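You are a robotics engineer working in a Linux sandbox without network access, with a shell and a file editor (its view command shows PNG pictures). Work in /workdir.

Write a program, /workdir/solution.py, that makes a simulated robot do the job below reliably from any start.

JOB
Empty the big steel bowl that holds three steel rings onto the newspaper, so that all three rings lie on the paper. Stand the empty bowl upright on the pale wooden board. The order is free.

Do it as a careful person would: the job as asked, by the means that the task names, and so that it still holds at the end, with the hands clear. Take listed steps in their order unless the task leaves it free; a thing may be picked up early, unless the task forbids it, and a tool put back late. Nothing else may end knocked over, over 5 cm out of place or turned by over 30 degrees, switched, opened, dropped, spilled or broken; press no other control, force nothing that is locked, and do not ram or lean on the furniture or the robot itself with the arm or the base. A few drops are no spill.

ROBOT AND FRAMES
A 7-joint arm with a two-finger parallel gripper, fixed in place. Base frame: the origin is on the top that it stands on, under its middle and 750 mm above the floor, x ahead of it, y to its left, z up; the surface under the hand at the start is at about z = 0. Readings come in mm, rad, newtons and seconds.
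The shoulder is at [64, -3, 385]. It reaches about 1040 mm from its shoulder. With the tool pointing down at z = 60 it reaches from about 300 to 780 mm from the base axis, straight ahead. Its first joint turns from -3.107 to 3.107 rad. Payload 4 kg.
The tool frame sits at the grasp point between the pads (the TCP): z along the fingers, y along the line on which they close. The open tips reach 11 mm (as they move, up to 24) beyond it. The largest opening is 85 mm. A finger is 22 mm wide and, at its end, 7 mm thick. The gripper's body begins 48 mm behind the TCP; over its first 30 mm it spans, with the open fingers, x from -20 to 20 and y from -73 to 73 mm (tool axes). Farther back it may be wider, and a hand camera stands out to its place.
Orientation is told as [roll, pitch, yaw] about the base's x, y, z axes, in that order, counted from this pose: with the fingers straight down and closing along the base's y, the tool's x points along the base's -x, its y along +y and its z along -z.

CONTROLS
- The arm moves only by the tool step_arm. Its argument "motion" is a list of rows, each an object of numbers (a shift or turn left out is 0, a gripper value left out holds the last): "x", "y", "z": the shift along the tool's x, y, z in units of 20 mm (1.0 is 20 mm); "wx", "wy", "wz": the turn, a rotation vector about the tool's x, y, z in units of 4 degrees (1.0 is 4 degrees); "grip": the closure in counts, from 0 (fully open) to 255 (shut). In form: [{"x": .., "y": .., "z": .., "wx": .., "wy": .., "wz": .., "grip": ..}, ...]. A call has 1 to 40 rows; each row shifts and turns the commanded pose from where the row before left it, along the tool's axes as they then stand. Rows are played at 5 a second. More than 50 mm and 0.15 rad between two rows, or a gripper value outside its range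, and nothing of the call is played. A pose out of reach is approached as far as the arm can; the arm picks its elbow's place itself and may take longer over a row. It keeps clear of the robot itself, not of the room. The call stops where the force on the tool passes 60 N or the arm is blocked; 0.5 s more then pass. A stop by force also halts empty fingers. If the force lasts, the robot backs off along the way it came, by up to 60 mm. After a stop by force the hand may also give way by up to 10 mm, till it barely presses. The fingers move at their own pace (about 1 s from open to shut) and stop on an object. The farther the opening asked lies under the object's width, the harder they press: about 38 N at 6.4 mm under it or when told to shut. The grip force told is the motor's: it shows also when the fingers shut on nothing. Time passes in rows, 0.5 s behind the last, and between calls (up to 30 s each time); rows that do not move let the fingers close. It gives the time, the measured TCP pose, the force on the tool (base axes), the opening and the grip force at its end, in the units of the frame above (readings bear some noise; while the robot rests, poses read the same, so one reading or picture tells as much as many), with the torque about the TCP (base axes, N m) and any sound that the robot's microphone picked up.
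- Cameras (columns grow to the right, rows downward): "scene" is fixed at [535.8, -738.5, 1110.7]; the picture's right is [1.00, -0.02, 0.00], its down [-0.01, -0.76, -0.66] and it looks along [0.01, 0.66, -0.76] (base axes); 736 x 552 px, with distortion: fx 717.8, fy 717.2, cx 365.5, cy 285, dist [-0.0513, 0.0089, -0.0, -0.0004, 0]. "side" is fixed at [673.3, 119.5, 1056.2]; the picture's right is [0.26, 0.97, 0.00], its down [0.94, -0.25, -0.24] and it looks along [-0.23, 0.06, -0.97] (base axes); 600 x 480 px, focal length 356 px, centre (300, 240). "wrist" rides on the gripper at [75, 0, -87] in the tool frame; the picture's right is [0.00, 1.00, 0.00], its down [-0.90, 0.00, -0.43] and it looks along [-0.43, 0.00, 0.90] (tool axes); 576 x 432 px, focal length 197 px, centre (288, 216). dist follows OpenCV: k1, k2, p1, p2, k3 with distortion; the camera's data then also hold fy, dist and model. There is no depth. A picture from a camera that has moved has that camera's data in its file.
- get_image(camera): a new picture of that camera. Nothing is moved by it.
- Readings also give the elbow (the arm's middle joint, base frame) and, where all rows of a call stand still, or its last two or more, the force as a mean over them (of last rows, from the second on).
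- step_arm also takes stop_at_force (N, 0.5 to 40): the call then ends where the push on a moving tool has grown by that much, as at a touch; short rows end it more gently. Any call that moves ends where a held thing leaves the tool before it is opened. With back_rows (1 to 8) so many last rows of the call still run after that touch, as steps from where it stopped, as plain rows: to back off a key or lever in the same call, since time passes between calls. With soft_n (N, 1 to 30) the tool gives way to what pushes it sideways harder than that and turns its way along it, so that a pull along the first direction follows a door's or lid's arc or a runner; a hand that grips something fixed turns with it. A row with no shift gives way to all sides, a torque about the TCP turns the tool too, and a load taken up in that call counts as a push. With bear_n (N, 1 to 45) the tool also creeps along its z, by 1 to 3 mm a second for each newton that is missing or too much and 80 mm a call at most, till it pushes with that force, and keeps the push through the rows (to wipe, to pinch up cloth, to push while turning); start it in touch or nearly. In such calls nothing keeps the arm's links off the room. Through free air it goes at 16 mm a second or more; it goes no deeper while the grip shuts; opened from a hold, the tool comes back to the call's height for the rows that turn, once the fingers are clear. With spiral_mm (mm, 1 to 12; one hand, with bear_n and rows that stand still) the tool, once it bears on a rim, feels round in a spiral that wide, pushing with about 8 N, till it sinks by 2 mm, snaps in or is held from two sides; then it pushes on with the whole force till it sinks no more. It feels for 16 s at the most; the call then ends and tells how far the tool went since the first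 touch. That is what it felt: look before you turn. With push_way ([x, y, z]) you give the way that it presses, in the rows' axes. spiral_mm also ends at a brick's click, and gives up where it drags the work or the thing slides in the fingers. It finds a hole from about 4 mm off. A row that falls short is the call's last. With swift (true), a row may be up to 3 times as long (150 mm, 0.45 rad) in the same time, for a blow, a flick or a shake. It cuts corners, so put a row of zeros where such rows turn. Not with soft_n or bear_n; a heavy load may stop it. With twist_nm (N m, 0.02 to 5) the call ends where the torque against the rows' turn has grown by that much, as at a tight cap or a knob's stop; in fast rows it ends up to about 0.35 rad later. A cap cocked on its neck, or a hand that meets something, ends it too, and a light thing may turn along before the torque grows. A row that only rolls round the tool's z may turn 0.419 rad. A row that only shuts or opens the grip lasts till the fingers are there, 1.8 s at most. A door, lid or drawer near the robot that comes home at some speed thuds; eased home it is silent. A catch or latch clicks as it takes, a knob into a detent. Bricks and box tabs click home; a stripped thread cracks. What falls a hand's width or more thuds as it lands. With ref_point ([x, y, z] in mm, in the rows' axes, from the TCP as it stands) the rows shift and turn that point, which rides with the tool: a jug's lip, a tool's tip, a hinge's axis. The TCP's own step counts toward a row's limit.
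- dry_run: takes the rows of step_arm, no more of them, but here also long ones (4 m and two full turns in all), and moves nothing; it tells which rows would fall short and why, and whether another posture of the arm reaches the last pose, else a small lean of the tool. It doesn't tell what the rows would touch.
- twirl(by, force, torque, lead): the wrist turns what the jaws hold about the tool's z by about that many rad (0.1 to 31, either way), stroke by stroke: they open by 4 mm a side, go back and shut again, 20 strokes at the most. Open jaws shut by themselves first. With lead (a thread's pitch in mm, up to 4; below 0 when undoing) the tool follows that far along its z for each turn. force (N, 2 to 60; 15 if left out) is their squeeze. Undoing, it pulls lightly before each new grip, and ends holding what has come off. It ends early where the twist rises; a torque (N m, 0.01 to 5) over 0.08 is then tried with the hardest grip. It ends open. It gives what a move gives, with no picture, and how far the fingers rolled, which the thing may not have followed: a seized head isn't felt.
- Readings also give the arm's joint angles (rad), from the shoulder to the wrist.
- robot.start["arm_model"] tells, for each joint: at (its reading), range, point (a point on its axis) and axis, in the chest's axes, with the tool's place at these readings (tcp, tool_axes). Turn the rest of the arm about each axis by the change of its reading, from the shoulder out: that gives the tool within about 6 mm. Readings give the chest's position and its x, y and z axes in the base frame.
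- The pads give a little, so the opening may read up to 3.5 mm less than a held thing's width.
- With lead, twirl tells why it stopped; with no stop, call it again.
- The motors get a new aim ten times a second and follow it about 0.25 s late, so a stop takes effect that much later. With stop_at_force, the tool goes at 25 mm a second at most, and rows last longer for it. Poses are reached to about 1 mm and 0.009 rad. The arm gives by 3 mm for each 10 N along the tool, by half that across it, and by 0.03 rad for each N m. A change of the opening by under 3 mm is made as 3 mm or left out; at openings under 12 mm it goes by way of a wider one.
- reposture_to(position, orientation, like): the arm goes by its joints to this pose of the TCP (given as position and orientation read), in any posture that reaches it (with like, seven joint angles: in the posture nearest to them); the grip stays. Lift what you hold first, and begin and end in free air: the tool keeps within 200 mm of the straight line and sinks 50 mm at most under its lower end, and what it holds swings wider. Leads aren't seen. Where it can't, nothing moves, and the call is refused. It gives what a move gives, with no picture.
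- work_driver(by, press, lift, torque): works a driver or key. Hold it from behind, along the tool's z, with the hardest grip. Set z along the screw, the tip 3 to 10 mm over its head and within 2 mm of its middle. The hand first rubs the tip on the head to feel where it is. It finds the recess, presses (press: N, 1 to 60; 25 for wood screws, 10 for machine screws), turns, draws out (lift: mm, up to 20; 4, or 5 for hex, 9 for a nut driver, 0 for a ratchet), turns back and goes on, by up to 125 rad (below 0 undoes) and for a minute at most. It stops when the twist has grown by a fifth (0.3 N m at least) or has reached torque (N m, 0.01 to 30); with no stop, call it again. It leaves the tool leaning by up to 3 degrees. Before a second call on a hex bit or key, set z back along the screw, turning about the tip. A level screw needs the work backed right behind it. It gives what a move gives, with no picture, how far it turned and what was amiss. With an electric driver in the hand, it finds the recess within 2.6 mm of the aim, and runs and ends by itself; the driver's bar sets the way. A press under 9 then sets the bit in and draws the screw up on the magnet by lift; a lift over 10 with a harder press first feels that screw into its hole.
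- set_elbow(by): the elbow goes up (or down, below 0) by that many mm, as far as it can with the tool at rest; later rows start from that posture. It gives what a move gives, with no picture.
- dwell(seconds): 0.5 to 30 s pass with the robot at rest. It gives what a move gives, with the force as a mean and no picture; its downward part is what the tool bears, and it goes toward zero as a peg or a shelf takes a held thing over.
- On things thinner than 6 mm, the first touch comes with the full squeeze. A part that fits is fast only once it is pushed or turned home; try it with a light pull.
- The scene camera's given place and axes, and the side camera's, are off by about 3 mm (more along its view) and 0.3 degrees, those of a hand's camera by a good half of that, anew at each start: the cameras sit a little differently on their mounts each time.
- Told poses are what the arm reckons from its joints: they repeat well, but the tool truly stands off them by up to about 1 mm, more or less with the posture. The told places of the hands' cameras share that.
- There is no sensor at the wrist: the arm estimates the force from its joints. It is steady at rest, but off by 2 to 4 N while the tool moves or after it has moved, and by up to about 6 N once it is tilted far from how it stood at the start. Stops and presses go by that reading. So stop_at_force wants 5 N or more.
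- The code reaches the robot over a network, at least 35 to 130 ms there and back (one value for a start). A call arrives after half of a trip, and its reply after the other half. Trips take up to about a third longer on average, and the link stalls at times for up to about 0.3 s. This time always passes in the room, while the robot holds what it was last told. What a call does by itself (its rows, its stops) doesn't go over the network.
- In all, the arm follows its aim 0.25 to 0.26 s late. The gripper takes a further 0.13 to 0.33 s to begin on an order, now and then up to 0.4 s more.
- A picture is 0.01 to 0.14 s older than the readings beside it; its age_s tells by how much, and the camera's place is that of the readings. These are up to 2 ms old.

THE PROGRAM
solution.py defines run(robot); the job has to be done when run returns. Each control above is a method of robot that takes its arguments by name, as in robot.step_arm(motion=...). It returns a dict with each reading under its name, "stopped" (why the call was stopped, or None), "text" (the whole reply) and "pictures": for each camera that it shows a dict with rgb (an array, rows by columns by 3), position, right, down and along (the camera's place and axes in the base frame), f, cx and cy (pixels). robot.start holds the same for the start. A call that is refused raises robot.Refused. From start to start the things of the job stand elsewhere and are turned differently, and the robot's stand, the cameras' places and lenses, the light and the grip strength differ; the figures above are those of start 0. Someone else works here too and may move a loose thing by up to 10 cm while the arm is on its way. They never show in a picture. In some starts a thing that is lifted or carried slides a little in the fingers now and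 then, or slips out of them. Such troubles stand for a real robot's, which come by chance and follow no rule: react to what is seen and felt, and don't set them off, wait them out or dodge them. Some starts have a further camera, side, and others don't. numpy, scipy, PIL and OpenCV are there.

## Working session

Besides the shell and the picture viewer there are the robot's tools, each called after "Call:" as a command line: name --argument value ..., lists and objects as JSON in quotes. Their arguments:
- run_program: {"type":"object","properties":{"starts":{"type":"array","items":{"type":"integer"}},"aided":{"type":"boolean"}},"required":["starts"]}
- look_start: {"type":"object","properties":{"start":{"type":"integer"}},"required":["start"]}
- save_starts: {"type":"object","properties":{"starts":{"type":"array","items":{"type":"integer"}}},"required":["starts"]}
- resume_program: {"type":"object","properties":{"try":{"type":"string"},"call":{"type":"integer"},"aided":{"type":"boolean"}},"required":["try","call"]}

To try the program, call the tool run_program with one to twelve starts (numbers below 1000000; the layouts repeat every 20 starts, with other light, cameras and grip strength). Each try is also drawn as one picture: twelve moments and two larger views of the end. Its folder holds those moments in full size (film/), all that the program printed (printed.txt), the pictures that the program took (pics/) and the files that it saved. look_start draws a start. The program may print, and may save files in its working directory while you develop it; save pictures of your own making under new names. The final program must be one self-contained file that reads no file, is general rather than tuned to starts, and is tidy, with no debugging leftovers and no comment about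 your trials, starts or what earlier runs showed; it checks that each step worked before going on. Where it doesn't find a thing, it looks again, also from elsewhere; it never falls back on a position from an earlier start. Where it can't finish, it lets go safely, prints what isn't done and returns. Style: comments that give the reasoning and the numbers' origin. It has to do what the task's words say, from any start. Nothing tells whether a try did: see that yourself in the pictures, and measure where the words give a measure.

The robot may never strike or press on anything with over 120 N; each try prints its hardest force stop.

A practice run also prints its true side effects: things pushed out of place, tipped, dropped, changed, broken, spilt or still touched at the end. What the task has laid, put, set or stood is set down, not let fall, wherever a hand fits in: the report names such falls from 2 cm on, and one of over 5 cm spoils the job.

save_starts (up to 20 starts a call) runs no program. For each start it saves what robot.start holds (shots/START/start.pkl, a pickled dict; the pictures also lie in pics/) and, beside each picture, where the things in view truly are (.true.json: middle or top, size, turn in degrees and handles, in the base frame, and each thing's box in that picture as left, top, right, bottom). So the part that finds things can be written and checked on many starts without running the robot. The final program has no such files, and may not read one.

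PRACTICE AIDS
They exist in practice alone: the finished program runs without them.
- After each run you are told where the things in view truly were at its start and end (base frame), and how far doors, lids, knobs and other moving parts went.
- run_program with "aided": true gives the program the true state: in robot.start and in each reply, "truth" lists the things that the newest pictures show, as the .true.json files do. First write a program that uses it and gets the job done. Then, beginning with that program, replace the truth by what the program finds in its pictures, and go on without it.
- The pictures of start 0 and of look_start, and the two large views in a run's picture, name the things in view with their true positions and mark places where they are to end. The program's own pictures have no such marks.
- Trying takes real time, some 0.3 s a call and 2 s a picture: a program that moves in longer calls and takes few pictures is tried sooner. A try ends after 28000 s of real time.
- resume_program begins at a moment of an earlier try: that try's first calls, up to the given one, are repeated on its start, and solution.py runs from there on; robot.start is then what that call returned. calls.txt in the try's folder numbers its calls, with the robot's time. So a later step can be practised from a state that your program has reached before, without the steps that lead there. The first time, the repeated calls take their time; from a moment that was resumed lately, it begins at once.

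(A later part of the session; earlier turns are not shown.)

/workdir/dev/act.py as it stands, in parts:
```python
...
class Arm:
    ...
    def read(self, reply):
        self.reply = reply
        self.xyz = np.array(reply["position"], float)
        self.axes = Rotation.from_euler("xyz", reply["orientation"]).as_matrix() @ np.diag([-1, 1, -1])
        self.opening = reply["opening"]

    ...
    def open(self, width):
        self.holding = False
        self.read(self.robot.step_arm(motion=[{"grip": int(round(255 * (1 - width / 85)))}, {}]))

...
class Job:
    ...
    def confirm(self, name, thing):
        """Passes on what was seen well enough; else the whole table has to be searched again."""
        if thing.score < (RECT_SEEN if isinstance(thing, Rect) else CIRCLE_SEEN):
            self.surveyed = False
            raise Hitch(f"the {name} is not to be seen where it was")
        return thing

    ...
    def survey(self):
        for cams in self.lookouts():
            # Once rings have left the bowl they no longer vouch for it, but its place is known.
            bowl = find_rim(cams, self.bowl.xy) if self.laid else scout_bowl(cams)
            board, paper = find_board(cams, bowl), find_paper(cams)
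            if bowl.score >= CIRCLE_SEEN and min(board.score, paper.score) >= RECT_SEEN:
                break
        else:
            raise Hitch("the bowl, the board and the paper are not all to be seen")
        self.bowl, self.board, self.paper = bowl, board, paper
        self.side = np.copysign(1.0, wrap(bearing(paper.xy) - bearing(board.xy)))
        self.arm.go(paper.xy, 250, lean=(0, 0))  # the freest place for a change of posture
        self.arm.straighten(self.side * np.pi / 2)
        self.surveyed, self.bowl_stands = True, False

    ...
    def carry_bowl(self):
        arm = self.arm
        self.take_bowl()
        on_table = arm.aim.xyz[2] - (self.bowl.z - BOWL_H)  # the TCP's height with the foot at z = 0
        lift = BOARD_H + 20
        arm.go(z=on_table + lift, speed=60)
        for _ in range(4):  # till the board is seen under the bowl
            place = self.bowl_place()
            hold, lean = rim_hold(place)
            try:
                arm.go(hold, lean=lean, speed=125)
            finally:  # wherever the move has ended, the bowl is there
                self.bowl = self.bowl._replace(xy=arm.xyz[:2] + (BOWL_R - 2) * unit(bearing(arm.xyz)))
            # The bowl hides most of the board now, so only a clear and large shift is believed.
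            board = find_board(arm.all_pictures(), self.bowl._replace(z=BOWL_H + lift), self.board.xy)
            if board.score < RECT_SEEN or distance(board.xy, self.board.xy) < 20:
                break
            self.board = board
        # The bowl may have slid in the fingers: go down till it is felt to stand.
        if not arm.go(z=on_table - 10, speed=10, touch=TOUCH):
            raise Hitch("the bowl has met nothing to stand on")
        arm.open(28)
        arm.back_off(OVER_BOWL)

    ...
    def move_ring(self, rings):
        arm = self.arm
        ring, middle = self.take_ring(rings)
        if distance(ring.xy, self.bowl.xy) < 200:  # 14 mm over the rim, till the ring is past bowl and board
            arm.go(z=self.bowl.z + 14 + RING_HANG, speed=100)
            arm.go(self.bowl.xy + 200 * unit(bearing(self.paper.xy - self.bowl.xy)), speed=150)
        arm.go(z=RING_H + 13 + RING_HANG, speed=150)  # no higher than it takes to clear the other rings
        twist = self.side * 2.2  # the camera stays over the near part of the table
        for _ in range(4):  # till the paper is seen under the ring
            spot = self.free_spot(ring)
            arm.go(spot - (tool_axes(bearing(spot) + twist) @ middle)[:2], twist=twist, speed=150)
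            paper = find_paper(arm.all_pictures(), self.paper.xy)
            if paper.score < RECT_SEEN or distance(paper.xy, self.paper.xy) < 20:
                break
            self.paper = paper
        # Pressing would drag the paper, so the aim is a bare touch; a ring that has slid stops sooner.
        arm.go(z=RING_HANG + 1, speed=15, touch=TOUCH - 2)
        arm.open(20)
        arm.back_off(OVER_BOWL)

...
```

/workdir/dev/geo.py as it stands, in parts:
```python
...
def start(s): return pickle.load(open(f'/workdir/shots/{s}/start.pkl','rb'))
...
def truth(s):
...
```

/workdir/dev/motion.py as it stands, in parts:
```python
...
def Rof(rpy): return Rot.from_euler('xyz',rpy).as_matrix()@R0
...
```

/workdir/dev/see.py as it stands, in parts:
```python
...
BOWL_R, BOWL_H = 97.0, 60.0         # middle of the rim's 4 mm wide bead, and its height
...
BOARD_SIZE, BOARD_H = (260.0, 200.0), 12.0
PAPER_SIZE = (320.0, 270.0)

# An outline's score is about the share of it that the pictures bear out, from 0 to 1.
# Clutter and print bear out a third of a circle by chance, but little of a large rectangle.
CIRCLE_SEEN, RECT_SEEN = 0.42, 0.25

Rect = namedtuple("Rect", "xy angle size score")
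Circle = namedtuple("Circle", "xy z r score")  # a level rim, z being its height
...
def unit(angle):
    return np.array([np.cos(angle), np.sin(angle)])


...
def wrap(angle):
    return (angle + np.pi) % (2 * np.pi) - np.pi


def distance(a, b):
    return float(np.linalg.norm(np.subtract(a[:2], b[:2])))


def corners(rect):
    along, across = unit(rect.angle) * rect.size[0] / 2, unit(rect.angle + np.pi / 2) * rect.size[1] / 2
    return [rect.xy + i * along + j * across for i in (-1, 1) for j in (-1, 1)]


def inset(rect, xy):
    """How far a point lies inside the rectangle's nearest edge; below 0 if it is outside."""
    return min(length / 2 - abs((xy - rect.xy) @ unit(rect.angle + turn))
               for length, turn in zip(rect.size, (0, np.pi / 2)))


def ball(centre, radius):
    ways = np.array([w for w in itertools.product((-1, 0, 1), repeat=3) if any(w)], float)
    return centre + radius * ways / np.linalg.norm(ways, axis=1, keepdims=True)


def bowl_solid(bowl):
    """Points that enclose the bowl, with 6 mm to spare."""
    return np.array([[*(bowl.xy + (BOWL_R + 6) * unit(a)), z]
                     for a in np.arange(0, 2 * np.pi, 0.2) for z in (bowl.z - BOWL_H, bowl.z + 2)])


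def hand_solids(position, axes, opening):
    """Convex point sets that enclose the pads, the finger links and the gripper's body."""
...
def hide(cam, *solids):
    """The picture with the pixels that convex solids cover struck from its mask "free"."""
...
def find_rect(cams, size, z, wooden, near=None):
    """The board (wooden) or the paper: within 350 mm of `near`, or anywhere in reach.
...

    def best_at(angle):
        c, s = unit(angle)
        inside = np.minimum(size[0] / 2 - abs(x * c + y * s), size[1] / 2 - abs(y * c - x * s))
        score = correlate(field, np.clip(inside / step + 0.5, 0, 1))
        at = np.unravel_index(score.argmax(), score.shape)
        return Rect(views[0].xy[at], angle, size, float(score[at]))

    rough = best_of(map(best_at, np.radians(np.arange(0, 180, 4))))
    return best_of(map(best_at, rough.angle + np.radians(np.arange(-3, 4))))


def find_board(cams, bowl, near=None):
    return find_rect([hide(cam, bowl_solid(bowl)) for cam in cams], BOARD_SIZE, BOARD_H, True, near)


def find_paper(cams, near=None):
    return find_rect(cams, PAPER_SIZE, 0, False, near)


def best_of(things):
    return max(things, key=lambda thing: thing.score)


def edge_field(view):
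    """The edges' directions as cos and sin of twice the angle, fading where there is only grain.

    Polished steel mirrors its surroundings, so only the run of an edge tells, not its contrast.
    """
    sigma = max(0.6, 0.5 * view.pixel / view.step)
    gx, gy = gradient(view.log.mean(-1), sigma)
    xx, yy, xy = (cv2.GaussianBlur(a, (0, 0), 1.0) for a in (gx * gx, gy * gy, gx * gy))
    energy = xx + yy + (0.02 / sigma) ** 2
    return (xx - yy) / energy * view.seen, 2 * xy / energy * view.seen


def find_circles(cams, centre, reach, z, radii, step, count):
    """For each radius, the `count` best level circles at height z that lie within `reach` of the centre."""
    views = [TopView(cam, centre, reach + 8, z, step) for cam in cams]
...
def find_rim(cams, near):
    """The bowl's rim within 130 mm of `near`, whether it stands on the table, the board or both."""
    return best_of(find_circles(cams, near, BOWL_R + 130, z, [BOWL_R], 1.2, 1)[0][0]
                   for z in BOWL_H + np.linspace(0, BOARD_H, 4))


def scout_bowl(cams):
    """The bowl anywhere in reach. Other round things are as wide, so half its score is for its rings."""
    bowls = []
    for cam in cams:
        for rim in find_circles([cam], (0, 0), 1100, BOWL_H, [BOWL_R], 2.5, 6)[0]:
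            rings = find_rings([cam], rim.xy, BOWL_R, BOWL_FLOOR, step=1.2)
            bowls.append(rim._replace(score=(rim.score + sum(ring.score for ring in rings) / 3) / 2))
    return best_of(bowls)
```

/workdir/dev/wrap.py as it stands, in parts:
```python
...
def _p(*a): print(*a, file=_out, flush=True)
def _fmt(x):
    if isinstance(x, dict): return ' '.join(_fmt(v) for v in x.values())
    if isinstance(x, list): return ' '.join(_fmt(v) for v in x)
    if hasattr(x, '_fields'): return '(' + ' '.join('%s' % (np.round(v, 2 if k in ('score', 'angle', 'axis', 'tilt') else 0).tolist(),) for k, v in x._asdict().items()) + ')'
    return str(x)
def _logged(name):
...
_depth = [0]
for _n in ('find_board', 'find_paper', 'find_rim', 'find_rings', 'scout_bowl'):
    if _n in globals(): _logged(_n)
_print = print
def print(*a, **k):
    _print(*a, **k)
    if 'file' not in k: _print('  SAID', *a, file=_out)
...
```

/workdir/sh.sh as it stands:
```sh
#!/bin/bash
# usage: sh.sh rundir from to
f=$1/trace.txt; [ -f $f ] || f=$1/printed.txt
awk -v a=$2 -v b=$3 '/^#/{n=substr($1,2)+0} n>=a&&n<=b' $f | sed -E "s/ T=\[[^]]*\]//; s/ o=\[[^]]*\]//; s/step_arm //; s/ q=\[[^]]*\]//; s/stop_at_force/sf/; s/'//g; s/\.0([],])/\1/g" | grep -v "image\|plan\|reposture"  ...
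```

Call:
run_program --starts '[16,100,101,102]' --aided true

```text
start 16: the program ran to its end; ended at 309 s after 222 calls; force stops 0; side effects: none; picture: runs/013_start16/film.png
truly, at the start (base frame, mm): small ring form middle [498.0, 588.0, 17.0], turned -3.0 degrees; newspaper sheet middle [445.0, 275.0, 0.0], its own corners [[292.0, 132.0, 0.0], [612.0, 149.0, 1.0], [598.0, 418.0, 0.0], [278.0, 401.0, 1.0]], 100% lying open; middle ring form middle [420.0, 597.0, 17.0], turned -3.0 degrees; big ring form middle [461.0, 658.0, 17.0], turned -3.0 degrees; big steel bowl middle [464.0, 618.0, 30.0], turned -3.0 degrees; drying board top [210.0, 605.0, 12.0], turned 0.0 degrees; wheel head middle [725.0, 280.0, 65.0], turned to 0.0 degrees (shut 0.0, open 360.0); banding wheel middle [725.0, 280.0, 23.0], turned 0.0 degrees; small clay slab middle [94.0, 330.0, 24.0]
truly, at the end (base frame, mm): small ring form middle [264.0, 552.0, 29.0], turned -4.0 degrees; newspaper sheet middle [445.0, 275.0, 0.0], its own corners [[292.0, 132.0, 0.0], [612.0, 149.0, 1.0], [598.0, 418.0, 0.0], [278.0, 401.0, 1.0]], 100% lying open; middle ring form middle [181.0, 562.0, 29.0], turned 4.0 degrees; big ring form middle [218.0, 627.0, 29.0], turned 2.0 degrees; big steel bowl middle [219.0, 589.0, 42.0], turned 6.0 degrees; drying board top [210.0, 605.0, 12.0], turned 0.0 degrees; small clay slab middle [94.0, 330.0, 24.0]; large clay slab middle [76.0, 332.0, 11.0]; wide steel plate middle [74.0, 321.0, 10.0], turned 0.0 degrees; drying board middle [210.0, 605.0, 6.0], turned 0.0 degrees; clay scrap middle [-159.0, 468.0, 7.0]; clay spatula middle [-187.0, 448.0, 24.0], turned 91.0 degrees
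truly, parts that move: wheel head turns from 0 (shut) to 360 (open) degrees: 0 at the start, 0 to 0 on the way, 0 at the end
Looking again: the board is not to be seen where it was.
Looking again: the board is not to be seen where it was.
Looking again: the board is not to be seen where it was.
Looking again: the board is not to be seen where it was.
Looking again: the board is not to be seen where it was.
Looking again: the board is not to be seen where it was.
Looking again: the board is not to be seen where it was.
Looking again: the board is not to be seen where it was.
Looking again: the board is not to be seen where it was.
Looking again: the board is not to be seen where it was.
Looking again: the board is not to be seen where it was.
Looking again: the board is not to be seen where it was.
Looking again: the board is not to be seen where it was.
Looking again: the board is not to be seen where it was.
Looking again: the board is not to be seen where it was.
Not done: 0 of 3 rings were seen to lie on the paper, and the bowl was not seen to stand on the board.

start 100: the program ran to its end; ended at 331 s after 222 calls; force stops 0; side effects: none; picture: runs/013_start100/film.png
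truly, at the start (base frame, mm): small ring form middle [746.0, 91.0, 17.0], turned 109.0 degrees; newspaper sheet middle [509.0, -120.0, 0.0], its own corners [[300.0, -113.0, 0.0], [538.0, -327.0, 1.0], [718.0, -127.0, 0.0], [481.0, 87.0, 1.0]], 100% lying open; middle ring form middle [766.0, 16.0, 17.0], turned 109.0 degrees; big ring form middle [694.0, 32.0, 17.0], turned 109.0 degrees; big steel bowl middle [730.0, 49.0, 30.0], turned 109.0 degrees; drying board top [548.0, 332.0, 12.0], turned 121.0 degrees; small clay slab middle [299.0, 167.0, 24.0]; large clay slab middle [288.0, 181.0, 11.0]; drying board middle [548.0, 332.0, 6.0], turned 121.0 degrees; wide steel plate middle [280.0, 175.0, 10.0], turned -45.0 degrees
truly, at the end (base frame, mm): small ring form middle [537.0, 371.0, 29.0], turned 135.0 degrees; newspaper sheet middle [509.0, -120.0, 0.0], its own corners [[300.0, -113.0, 0.0], [538.0, -327.0, 1.0], [718.0, -127.0, 0.0], [481.0, 87.0, 1.0]], 100% lying open; middle ring form middle [588.0, 312.0, 29.0], turned 135.0 degrees; big ring form middle [517.0, 295.0, 29.0], turned 135.0 degrees; big steel bowl middle [541.0, 327.0, 42.0], turned 135.0 degrees; drying board top [548.0, 332.0, 12.0], turned 121.0 degrees; small clay slab middle [299.0, 167.0, 24.0]; large clay slab middle [288.0, 181.0, 11.0]; wide steel plate middle [280.0, 175.0, 10.0], turned -45.0 degrees; drying board middle [548.0, 332.0, 6.0], turned 121.0 degrees; clay scrap middle [218.0, 444.0, 7.0]; clay spatula middle [185.0, 449.0, 24.0], turned 47.0 degrees; small steel bowl middle [49.0, 330.0, 18.0], turned -45.0 degrees; deep steel plate middle [259.0, 537.0, 12.0], turned -45.0 degrees; clay ball middle [181.0, 521.0, 21.0]
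truly, parts that move: wheel head turns from 0 (shut) to 360 (open) degrees: 0 at the start, 0 to 0 on the way, 0 at the end
Looking again: the board is not to be seen where it was.
Looking again: the board is not to be seen where it was.
Looking again: the board is not to be seen where it was.
Looking again: the board is not to be seen where it was.
Looking again: the board is not to be seen where it was.
Looking again: the board is not to be seen where it was.
Looking again: the board is not to be seen where it was.
Looking again: the board is not to be seen where it was.
Looking again: the board is not to be seen where it was.
Looking again: the board is not to be seen where it was.
Looking again: the board is not to be seen where it was.
Looking again: the board is not to be seen where it was.
Looking again: the board is not to be seen where it was.
Looking again: the board is not to be seen where it was.
Looking again: the board is not to be seen where it was.
Not done: 0 of 3 rings were seen to lie on the paper, and the bowl was not seen to stand on the board.

start 101: the program ran to its end; ended at 171 s after 115 calls; force stops 0; side effects: none; picture: runs/013_start101/film.png
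truly, at the start (base frame, mm): small ring form middle [765.0, 51.0, 17.0], turned 33.0 degrees; newspaper sheet middle [509.0, -120.0, 0.0], its own corners [[300.0, -113.0, 0.0], [538.0, -327.0, 1.0], [718.0, -127.0, 0.0], [481.0, 87.0, 1.0]], 100% lying open; middle ring form middle [697.0, 12.0, 17.0], turned 33.0 degrees; big ring form middle [694.0, 85.0, 17.0], turned 33.0 degrees; big steel bowl middle [721.0, 55.0, 30.0], turned 33.0 degrees; drying board top [576.0, 280.0, 12.0], turned -45.0 degrees; wheel head middle [711.0, -314.0, 65.0], turned to 0.0 degrees (shut 0.0, open 360.0); banding wheel middle [711.0, -314.0, 23.0], turned -45.0 degrees; chalk powder bowl middle [852.0, -123.0, 18.0], turned -45.0 degrees
truly, at the end (base frame, mm): small ring form middle [563.0, -117.0, 13.0], turned -22.0 degrees; newspaper sheet middle [509.0, -120.0, 0.0], its own corners [[300.0, -113.0, 0.0], [538.0, -327.0, 1.0], [718.0, -127.0, 0.0], [481.0, 87.0, 1.0]], 100% lying open; middle ring form middle [506.0, -173.0, 13.0], turned -22.0 degrees; big ring form middle [463.0, -92.0, 13.0], turned -27.0 degrees; big steel bowl middle [571.0, 276.0, 42.0], turned 56.0 degrees; drying board top [576.0, 280.0, 12.0], turned -45.0 degrees; small clay slab middle [299.0, 167.0, 24.0]; large clay slab middle [288.0, 181.0, 11.0]; wide steel plate middle [280.0, 175.0, 10.0], turned -45.0 degrees; drying board middle [576.0, 280.0, 6.0], turned -45.0 degrees; clay scrap middle [218.0, 444.0, 7.0]; clay spatula middle [185.0, 449.0, 24.0], turned 47.0 degrees
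truly, parts that move: wheel head turns from 0 (shut) to 360 (open) degrees: 0 at the start, 0 to 0 on the way, 0 at the end
Done: the three rings lie on the paper and the empty bowl stands on the board.

start 102: the program ran to its end; ended at 288 s after 222 calls; force stops 0; side effects: none; picture: runs/013_start102/film.png
truly, at the start (base frame, mm): small ring form middle [716.0, 105.0, 17.0], turned -127.0 degrees; newspaper sheet middle [474.0, -85.0, 0.0], its own corners [[265.0, -78.0, 0.0], [502.0, -292.0, 1.0], [683.0, -91.0, 0.0], [445.0, 123.0, 1.0]], 100% lying open; middle ring form middle [767.0, 165.0, 17.0], turned -127.0 degrees; big ring form middle [794.0, 96.0, 17.0], turned -127.0 degrees; big steel bowl middle [759.0, 116.0, 30.0], turned -127.0 degrees; drying board top [541.0, 315.0, 12.0], turned -45.0 degrees; wheel head middle [675.0, -279.0, 65.0], turned to 0.0 degrees (shut 0.0, open 360.0)
truly, at the end (base frame, mm): small ring form middle [503.0, 282.0, 29.0], turned -113.0 degrees; newspaper sheet middle [474.0, -85.0, 0.0], its own corners [[265.0, -78.0, 0.0], [502.0, -292.0, 1.0], [683.0, -91.0, 0.0], [445.0, 123.0, 1.0]], 100% lying open; middle ring form middle [549.0, 343.0, 29.0], turned -122.0 degrees; big ring form middle [581.0, 285.0, 29.0], turned -117.0 degrees; big steel bowl middle [542.0, 305.0, 42.0], turned -111.0 degrees; drying board top [541.0, 315.0, 12.0], turned -45.0 degrees; small clay slab middle [264.0, 202.0, 24.0]; large clay slab middle [253.0, 216.0, 11.0]; wide steel plate middle [244.0, 210.0, 10.0], turned -45.0 degrees; drying board middle [541.0, 315.0, 6.0], turned -45.0 degrees; clay scrap middle [183.0, 479.0, 7.0]; clay spatula middle [149.0, 485.0, 24.0], turned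 47.0 degrees
truly, parts that move: wheel head turns from 0 (shut) to 360 (open) degrees: 0 at the start, 0 to 0 on the way, 0 at the end
Looking again: the board is not to be seen where it was.
Looking again: the board is not to be seen where it was.
Looking again: the board is not to be seen where it was.
Looking again: the board is not to be seen where it was.
Looking again: the board is not to be seen where it was.
Looking again: the board is not to be seen where it was.
Looking again: the board is not to be seen where it was.
Looking again: the board is not to be seen where it was.
Looking again: the board is not to be seen where it was.
Looking again: the board is not to be seen where it was.
Looking again: the board is not to be seen where it was.
Looking again: the board is not to be seen where it was.
Looking again: the board is not to be seen where it was.
Looking again: the board is not to be seen where it was.
Looking again: the board is not to be seen where it was.
Not done: 0 of 3 rings were seen to lie on the paper, and the bowl was not seen to stand on the board.
```

```bash
cd /workdir && ./sh.sh runs/013_start100 0 45 200 | grep -v "TRUE.*ring"; ls runs/013_start100/pics | head -20; for s in 16 101 102; do grep -h "find_board" runs/013_start$s/trace.txt | head -8; echo; done
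```

```text
#0 start {} t=0.0 p=[542.1, 42.1, 334.6] F=[0, 0, 0] op=85.2/0  
      TRUE newspaper sheet [509, -120, 0] None
      TRUE big steel bowl [730, 49, 30] 0
      TRUE drying board [548, 332, 12] None
      TRUE drying board [548, 332, 6] 0
  saw scout_bowl ([730, 50] 60.0 97.0 0.76)
  saw find_board ([545, 330] 2.13 [260, 200] 0.58)
  saw find_paper ([510, -120] 2.41 [320, 270] 0.92)
#4 {rows: 7} t=5.0 p=[509.5, -120.5, 249.9] F=[2, 1.7, -1.5] op=85.2/0  
#6 {rows: 16} t=21.7 p=[452.5, 273.7, 189.2] F=[1.1, -1.3, -0.8] op=85.2/0  
#7 {rows: 2, g: 0} t=22.8 p=[452.4, 273.7, 189.1] F=[0.9, -1, -0.7] op=85.2/0  
  saw find_board ([548, 330] 2.11 [260, 200] 0.58)
#9 {rows: 12} t=26.2 p=[631.4, 42.6, 112.9] F=[1.1, 0.6, -1.2] op=85.2/0  
  saw find_rim ([729, 45] 60.0 97.0 0.89)
#11 {rows: 2, g: 171} t=28.6 p=[631.4, 42.9, 113.3] F=[1.1, 0.5, -1.2] op=27.6/0  
#12 {rows: 2} t=29.7 p=[630.6, 39.2, 95.2] F=[1.1, -0.1, -1.8] op=27.6/0  
#13 {sf: 8, rows: 9} t=32.2 p=[634.4, 39.7, 55.2] F=[1.5, 0.2, -1.1] op=27.6/0  
#14 {rows: 2, g: 255} t=33.8 p=[634.5, 39.8, 55.5] F=[1.9, 0.6, -1.1] op=5.6/29  
      TRUE big steel bowl [730, 46, 30] 0
#15 {rows: 4} t=35.3 p=[634, 39.6, 87] F=[0.6, 0.2, -6.2] op=5.6/28  
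      TRUE big steel bowl [730, 45, 61] 1
#16 {rows: 18} t=39.5 p=[459.1, 276.1, 86.7] F=[3.1, -0.5, -3.9] op=5.6/29  
      TRUE big steel bowl [542, 327, 55] 1
  saw find_board ([548, 330] 2.11 [260, 200] 0.52)
#20 {sf: 8, rows: 21} t=42.7 p=[458.5, 276.5, 73.5] F=[1, -0.6, -2.9] op=5.6/28 STOP stopped in row 10: the force on the tool changed by as much as was asked; the commanded pose now lies on the rows l
      TRUE big steel bowl [541, 327, 42] 0
#21 {rows: 2, g: 171} t=44.1 p=[458.5, 276.5, 73.5] F=[1.2, -1.1, -1.4] op=28.1/0  
#22 {rows: 3} t=45.3 p=[456.2, 274.7, 108.4] F=[-0.4, 0.7, -3] op=28.1/0  
#23 {rows: 6} t=47.1 p=[454.8, 273.5, 189.9] F=[-0.1, 0.4, -3.1] op=28.1/0  
#24 {rows: 2, g: 0} t=49.2 p=[454.5, 273.9, 189.6] F=[0.1, -0.3, -2.5] op=84.8/0  
  saw find_rim ([541, 326] 72.0 97.0 0.93)
  saw find_board ([545, 330] 2.13 [260, 200] 0.22)
  SAID Looking again: the board is not to be seen where it was.
#29 {rows: 2, g: 0} t=51.0 p=[454.5, 273.9, 189.7] F=[0.1, -0.2, -2.5] op=84.8/0  
#30 {rows: 6} t=52.8 p=[367.4, 222.9, 299.5] F=[1, 0, -2.6] op=84.8/0  
  saw scout_bowl ([548, 335] 60.0 97.0 0.76)
  saw find_board ([545, 330] 2.13 [260, 200] 0.41)
  saw find_paper ([510, -120] 2.41 [320, 270] 0.93)
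#35 {rows: 15} t=63.5 p=[509.6, -119.9, 250.4] F=[0.4, -1.5, -1.8] op=84.8/0  
#37 {rows: 16} t=68.8 p=[449.1, 273.5, 188.6] F=[0.4, -0.8, -2.8] op=84.8/0  
#38 {rows: 2, g: 0} t=69.8 p=[449.2, 273.1, 188.8] F=[0.5, -0.9, -2.8] op=84.8/0  
  saw find_rim ([540, 325] 72.0 97.0 0.93)
  saw find_board ([545, 330] 2.13 [260, 200] 0.21)
  SAID Looking again: the board is not to be seen where it was.
#43 {rows: 2, g: 0} t=71.6 p=[449.2, 273.1, 188.7] F=[0.3, -0.9, -2.8] op=84.8/0  
#44 {rows: 6} t=73.4 p=[367.7, 223.1, 300.2] F=[1.2, 1.1, -3.6] op=84.8/0  
000_scene.json
000_scene.png
000_side.json
000_side.png
000_wrist.json
000_wrist.png
001_scene.json
001_scene.png
002_wrist.json
002_wrist.png
003_side.json
003_side.png
009_wrist.json
009_wrist.png
012_wrist.json
012_wrist.png
021_scene.json
021_scene.png
022_wrist.json
022_wrist.png
  saw find_board ([210.0, 605.0] -0.02 [260.0, 200.0] 0.52)
  saw find_board ([210.0, 602.0] 0.0 [260.0, 200.0] 0.71)
  saw find_board ([213.0, 602.0] 0.0 [260.0, 200.0] 0.42)
  saw find_board ([210.0, 602.0] 0.0 [260.0, 200.0] 0.19)
  saw find_board ([215.0, 605.0] 0.02 [260.0, 200.0] 0.28)
  saw find_board ([209.0, 602.0] 0.0 [260.0, 200.0] 0.19)
  saw find_board ([215.0, 605.0] 0.02 [260.0, 200.0] 0.28)
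  saw find_board ([209.0, 602.0] 0.0 [260.0, 200.0] 0.18)

  saw find_board ([575.0, 275.0] 2.34 [260.0, 200.0] 0.68)
  saw find_board ([578.0, 278.0] 2.36 [260.0, 200.0] 0.77)
  saw find_board ([578.0, 275.0] 2.36 [260.0, 200.0] 0.63)
  saw find_board ([578.0, 278.0] 2.36 [260.0, 200.0] 0.3)
  saw find_board ([578.0, 278.0] 2.36 [260.0, 200.0] 0.3)

  saw find_board ([540.0, 315.0] 2.36 [260.0, 200.0] 0.72)
  saw find_board ([543.0, 318.0] 2.36 [260.0, 200.0] 0.75)
  saw find_board ([540.0, 315.0] 2.36 [260.0, 200.0] 0.37)
  saw find_board ([540.0, 318.0] 2.37 [260.0, 200.0] 0.21)
  saw find_board ([540.0, 315.0] 2.36 [260.0, 200.0] 0.4)
  saw find_board ([540.0, 318.0] 2.37 [260.0, 200.0] 0.22)
  saw find_board ([540.0, 315.0] 2.36 [260.0, 200.0] 0.4)
  saw find_board ([540.0, 318.0] 2.37 [260.0, 200.0] 0.22)
```

```bash
cd /workdir && python3 - <<'EOF'
s=open('dev/see.py').read()
s=s.replace('''    rough = best_of(map(best_at, np.radians(np.arange(0, 180, 4))))
    return best_of(map(best_at, rough.angle + np.radians(np.arange(-3, 4))))
''','''    rough = best_of(map(best_at, np.radians(np.arange(0, 180, 4))))
    rect = best_of(map(best_at, rough.angle + np.radians(np.arange(-3, 4))))
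    # Up to half of the outline may be hidden at no cost: the bowl covers that much of the board.
    outline = abs(inset(rect, views[0].xy)) < step
    in_view = np.any([view.seen[outline] for view in views], axis=0).mean()
    return rect._replace(score=rect.score / max(in_view, 0.5))
''')
s=s.replace('''    return min(length / 2 - abs((xy - rect.xy) @ unit(rect.angle + turn))
               for length, turn in zip(rect.size, (0, np.pi / 2)))''','''    along, across = (abs((xy - rect.xy) @ unit(rect.angle + turn)) for turn in (0, np.pi / 2))
    return np.minimum(rect.size[0] / 2 - along, rect.size[1] / 2 - across)''')
open('dev/see.py','w').write(s)
EOF
cat > dev/t4.py <<'EOF'
import sys,time;sys.path.insert(0,'/workdir/dev')
from geo import start,truth
from see import *
from motion import Rof
from multiprocessing import Pool
cv2.setNumThreads(1)
def one(s):
    st=start(s);T=truth(s);P=st['pictures']
    pos,ax=np.array(st['position']),Rof(st['orientation'])
    cams=[]
    for name,cam in P.items():
        solids=hand_solids(pos,ax,st['opening'])
        if name!='wrist':
            j=[pos-100*ax[:,2],pos-310*ax[:,2],np.array(st['elbow']),np.array([64.,0,385])]
            solids+=[np.vstack([ball(a,55),ball(b,55)]) for a,b in zip(j,j[1:])]+[ball(pos+ax@[70,0,-115],50)]
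        cams.append(hide(cam,*solids))
    b=Circle(T['bowl'],60,97,0)
    blk=lambda k,size:np.array([[*c,z] for c in corners(Rect(T[k][0],T[k][1],np.add(size,30),0)) for z in (0,12)])
    bo=find_board([hide(c,blk('board',BOARD_SIZE)) for c in cams],b);pa=find_paper([hide(c,blk('paper',PAPER_SIZE)) for c in cams])
    bw=scout_bowl([hide(c,bowl_solid(b)) for c in cams])
    return s,bo.score,pa.score,bw.score
if __name__=='__main__':
    with Pool(2) as p: R=np.array(p.map(one,range(0,24)))
    for i,n in ((1,'board'),(2,'paper'),(3,'bowl')): print(n,np.sort(R[:,i]).round(2))
EOF
time python3 dev/t4.py; ./sh.sh runs/013_start101 18 115 200 | grep "saw\|TRUE.*, 13\]\|STOP\|news"
```

```text
board [0.08 0.08 0.08 0.09 0.09 0.11 0.11 0.11 0.12 0.12 0.12 0.13 0.14 0.14
 0.15 0.16 0.16 0.17 0.18 0.18 0.2  0.21 0.22 0.28]
paper [0.37 0.39 0.41 0.43 0.44 0.45 0.45 0.46 0.46 0.46 0.46 0.46 0.47 0.47
 0.48 0.49 0.51 0.51 0.53 0.56 0.58 0.61 0.71 0.73]
bowl [0.31 0.33 0.35 0.35 0.36 0.36 0.36 0.38 0.39 0.39 0.39 0.4  0.4  0.4
 0.4  0.4  0.4  0.41 0.45 0.45 0.45 0.45 0.46 0.49]
  saw find_board ([578, 275] 2.36 [260, 200] 0.63)
#20 {sf: 8, rows: 22} t=31.7 p=[485.7, 230.7, 67.9] F=[-1.8, 0.2, -0.6] op=5.1/30 STOP stopped in row 14: the force on the tool changed by as much as was asked; the commanded pose now lies on the rows
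  saw find_rim ([572, 275] 72.0 97.0 0.95)
  saw find_board ([578, 278] 2.36 [260, 200] 0.3)
  saw find_paper ([510, -119] 2.41 [320, 270] 0.78)
  saw find_rings 
  saw find_rim ([571, 276] 72.0 97.0 0.63)
  saw find_rings ([536, 295] 41.0 35.0 0.8) ([567, 227] 41.0 28.0 0.86) ([615, 290] 41.0 21.0 0.75)
  saw find_rings ([567, 226] 41.0 28.0 0.67)
  saw find_paper ([510, -122] 2.41 [320, 270] 0.92)
  saw find_paper ([510, -119] 2.41 [320, 270] 0.76)
  saw find_rings ([507, -172] 25.0 28.0 0.77)
  saw find_rim ([573, 274] 72.0 97.0 0.62)
  saw find_rings ([536, 295] 41.0 35.0 0.82) ([614, 288] 41.0 21.0 0.69)
  saw find_rings ([537, 296] 41.0 35.0 0.74)
  saw find_paper ([510, -122] 2.41 [320, 270] 0.92)
  saw find_paper ([510, -119] 2.41 [320, 270] 0.76)
  saw find_rings ([465, -90] 25.0 35.0 0.85) ([507, -172] 25.0 28.0 0.81)
  saw find_rim ([570, 276] 72.0 97.0 0.61)
  saw find_rings ([614, 290] 41.0 21.0 0.73)
  saw find_rings ([616, 287] 41.0 21.0 0.71)
  saw find_paper ([510, -125] 2.41 [320, 270] 0.91)
      TRUE small ring form [563, -117, 13] 0
  saw find_paper ([510, -119] 2.41 [320, 270] 0.75)
  saw find_rings ([465, -90] 25.0 35.0 0.86) ([507, -172] 25.0 28.0 0.82) ([563, -116] 25.0 21.0 0.73)
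  saw find_rim ([573, 275] 72.0 97.0 0.6)
  saw find_rings 
  saw find_rim ([573, 275] 72.0 97.0 0.9)
  saw find_board ([578, 278] 2.36 [260, 200] 0.3)
real	0m31.354s
user	0m58.106s
sys	0m2.982s
```

```bash
cd /workdir && sed -i 's/    return s,bo.score,pa.score,bw.score/    if pa.score>0.5: print(s,pa.xy,round(pa.score,2),"true",T["paper"][0],round(find_paper(cams).score,2))\n    return s,bo.score,pa.score,bw.score,find_paper(cams).score,find_board(cams,b).score/; s/(3,.bowl.))/(3,"bowl"),(4,"true paper"),(5,"true board"))/' dev/t4.py && python3 dev/t4.py
```

```text
6 [115. 855.] 0.51 true [ 545. -155.] 0.91
13 [-290.  530.] 0.61 true [ 509. -120.] 0.93
3 [-30.  25.] 0.71 true [474. -85.] 0.92
10 [ 35. 845.] 0.51 true [ 544. -156.] 0.87
11 [245. 545.] 0.56 true [ 509. -120.] 0.87
16 [-245.  600.] 0.58 true [445. 275.] 0.93
17 [205. 600.] 0.53 true [474. -85.] 0.93
22 [-360.  535.] 0.73 true [474. -85.] 0.85
board [0.08 0.08 0.08 0.09 0.09 0.11 0.11 0.11 0.12 0.12 0.12 0.13 0.14 0.14
 0.15 0.16 0.16 0.17 0.18 0.18 0.2  0.21 0.22 0.28]
paper [0.37 0.39 0.41 0.43 0.44 0.45 0.45 0.46 0.46 0.46 0.46 0.46 0.47 0.47
 0.48 0.49 0.51 0.51 0.53 0.56 0.58 0.61 0.71 0.73]
bowl [0.31 0.33 0.35 0.35 0.36 0.36 0.36 0.38 0.39 0.39 0.39 0.4  0.4  0.4
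 0.4  0.4  0.4  0.41 0.45 0.45 0.45 0.45 0.46 0.49]
true paper [0.82 0.85 0.87 0.87 0.88 0.88 0.89 0.89 0.89 0.89 0.9  0.91 0.91 0.91
 0.92 0.92 0.92 0.92 0.93 0.93 0.93 0.93 0.94 0.94]
true board [0.46 0.48 0.52 0.52 0.57 0.6  0.61 0.61 0.62 0.62 0.66 0.66 0.67 0.68
 0.69 0.69 0.69 0.69 0.69 0.71 0.72 0.73 0.73 0.74]
```

```bash
cd /workdir && python3 - <<'EOF'
s=open('dev/see.py').read()
s=s.replace('''# An outline's score is about the share of it that the pictures bear out, from 0 to 1.
# Clutter and print bear out a third of a circle by chance, but little of a large rectangle.
CIRCLE_SEEN, RECT_SEEN = 0.42, 0.25
''','''# An outline's score is about the share of it that the pictures bear out, from 0 to 1. These
# limits lie between what a thing scores in plain view and what clutter scores by chance.
BOWL_SEEN, RING_SEEN, BOARD_SEEN, PAPER_SEEN = 0.52, 0.42, 0.35, 0.6
''')
s=s.replace('CIRCLE_SEEN','RING_SEEN')
s=s.replace('''def find_board(cams, bowl, near=None):
    return find_rect([hide(cam, bowl_solid(bowl)) for cam in cams], BOARD_SIZE, BOARD_H, True, near)


def find_paper(cams, near=None):
    return find_rect(cams, PAPER_SIZE, 0, False, near)


def best_of(things):
    return max(things, key=lambda thing: thing.score)
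''','''def best_of(things):
    return max(things, key=lambda thing: thing.score)


def believed(thing, least, near=None):
    """The thing, or None if it scores too little. Half will do right where it was last seen."""
    stayed = near is not None and distance(thing.xy, near) < 20
    return thing if thing.score >= (least / 2 if stayed else least) else None


def find_board(cams, bowl, near=None):
    cams = [hide(cam, bowl_solid(bowl)) for cam in cams]
    return believed(find_rect(cams, BOARD_SIZE, BOARD_H, True, near), BOARD_SEEN, near)


def find_paper(cams, near=None):
    return believed(find_rect(cams, PAPER_SIZE, 0, False, near), PAPER_SEEN, near)
''')
s=s.replace('''    return best_of(find_circles(cams, near, BOWL_R + 130, z, [BOWL_R], 1.2, 1)[0][0]
                   for z in BOWL_H + np.linspace(0, BOARD_H, 4))
''','''    rim = best_of(find_circles(cams, near, BOWL_R + 130, z, [BOWL_R], 1.2, 1)[0][0]
                  for z in BOWL_H + np.linspace(0, BOARD_H, 4))
    return believed(rim, BOWL_SEEN, near)
''')
s=s.replace("    return best_of(bowls)","    return believed(best_of(bowls), BOWL_SEEN)")
open('dev/see.py','w').write(s)
s=open('dev/act.py').read()
s=s.replace('''        """Passes on what was seen well enough; else the whole table has to be searched again."""
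        if thing.score < (RECT_SEEN if isinstance(thing, Rect) else CIRCLE_SEEN):''','''        """Passes on what was found; if it wasn't, the whole table has to be searched again."""
        if thing is None:''')
s=s.replace('''            board, paper = find_board(cams, bowl), find_paper(cams)
            if bowl.score >= CIRCLE_SEEN and min(board.score, paper.score) >= RECT_SEEN:
''','''            board, paper = bowl and find_board(cams, bowl), find_paper(cams)
            if bowl and board and paper:
''')
s=s.replace('''            # The bowl hides most of the board now, so only a clear and large shift is believed.
''','')
s=s.replace("if board.score < RECT_SEEN or distance","if board is None or distance").replace("if paper.score < RECT_SEEN or distance","if paper is None or distance")
open('dev/act.py','w').write(s)
s=open('dev/wrap.py').read()
s=s.replace("for _n in ('find_board', 'find_paper', 'find_rim', 'find_rings', 'scout_bowl'):\n    if _n in globals(): _logged(_n)","""_logged('find_rings')
_bel = believed
def believed(thing, least, near=None):
    o = _bel(thing, least, near)
    _p('  saw', {BOWL_SEEN: 'bowl', BOARD_SEEN: 'board', PAPER_SEEN: 'paper'}.get(least), _fmt(thing), '' if o else 'REJECTED')
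    return o
_sb = scout_bowl
def scout_bowl(cams):
    _depth[0] += 1
    try: return _sb(cams)
    finally: _depth[0] -= 1""")
open('dev/wrap.py','w').write(s)
EOF
cat > mk.sh <<'EOF'
#!/bin/bash
cd /workdir; cat dev/see.py dev/act.py "$@" > solution.py; python3 -c "import ast;ast.parse(open('/workdir/solution.py').read())"
EOF
chmod +x mk.sh; ./mk.sh dev/wrap.py
```

```text
(no output)
```

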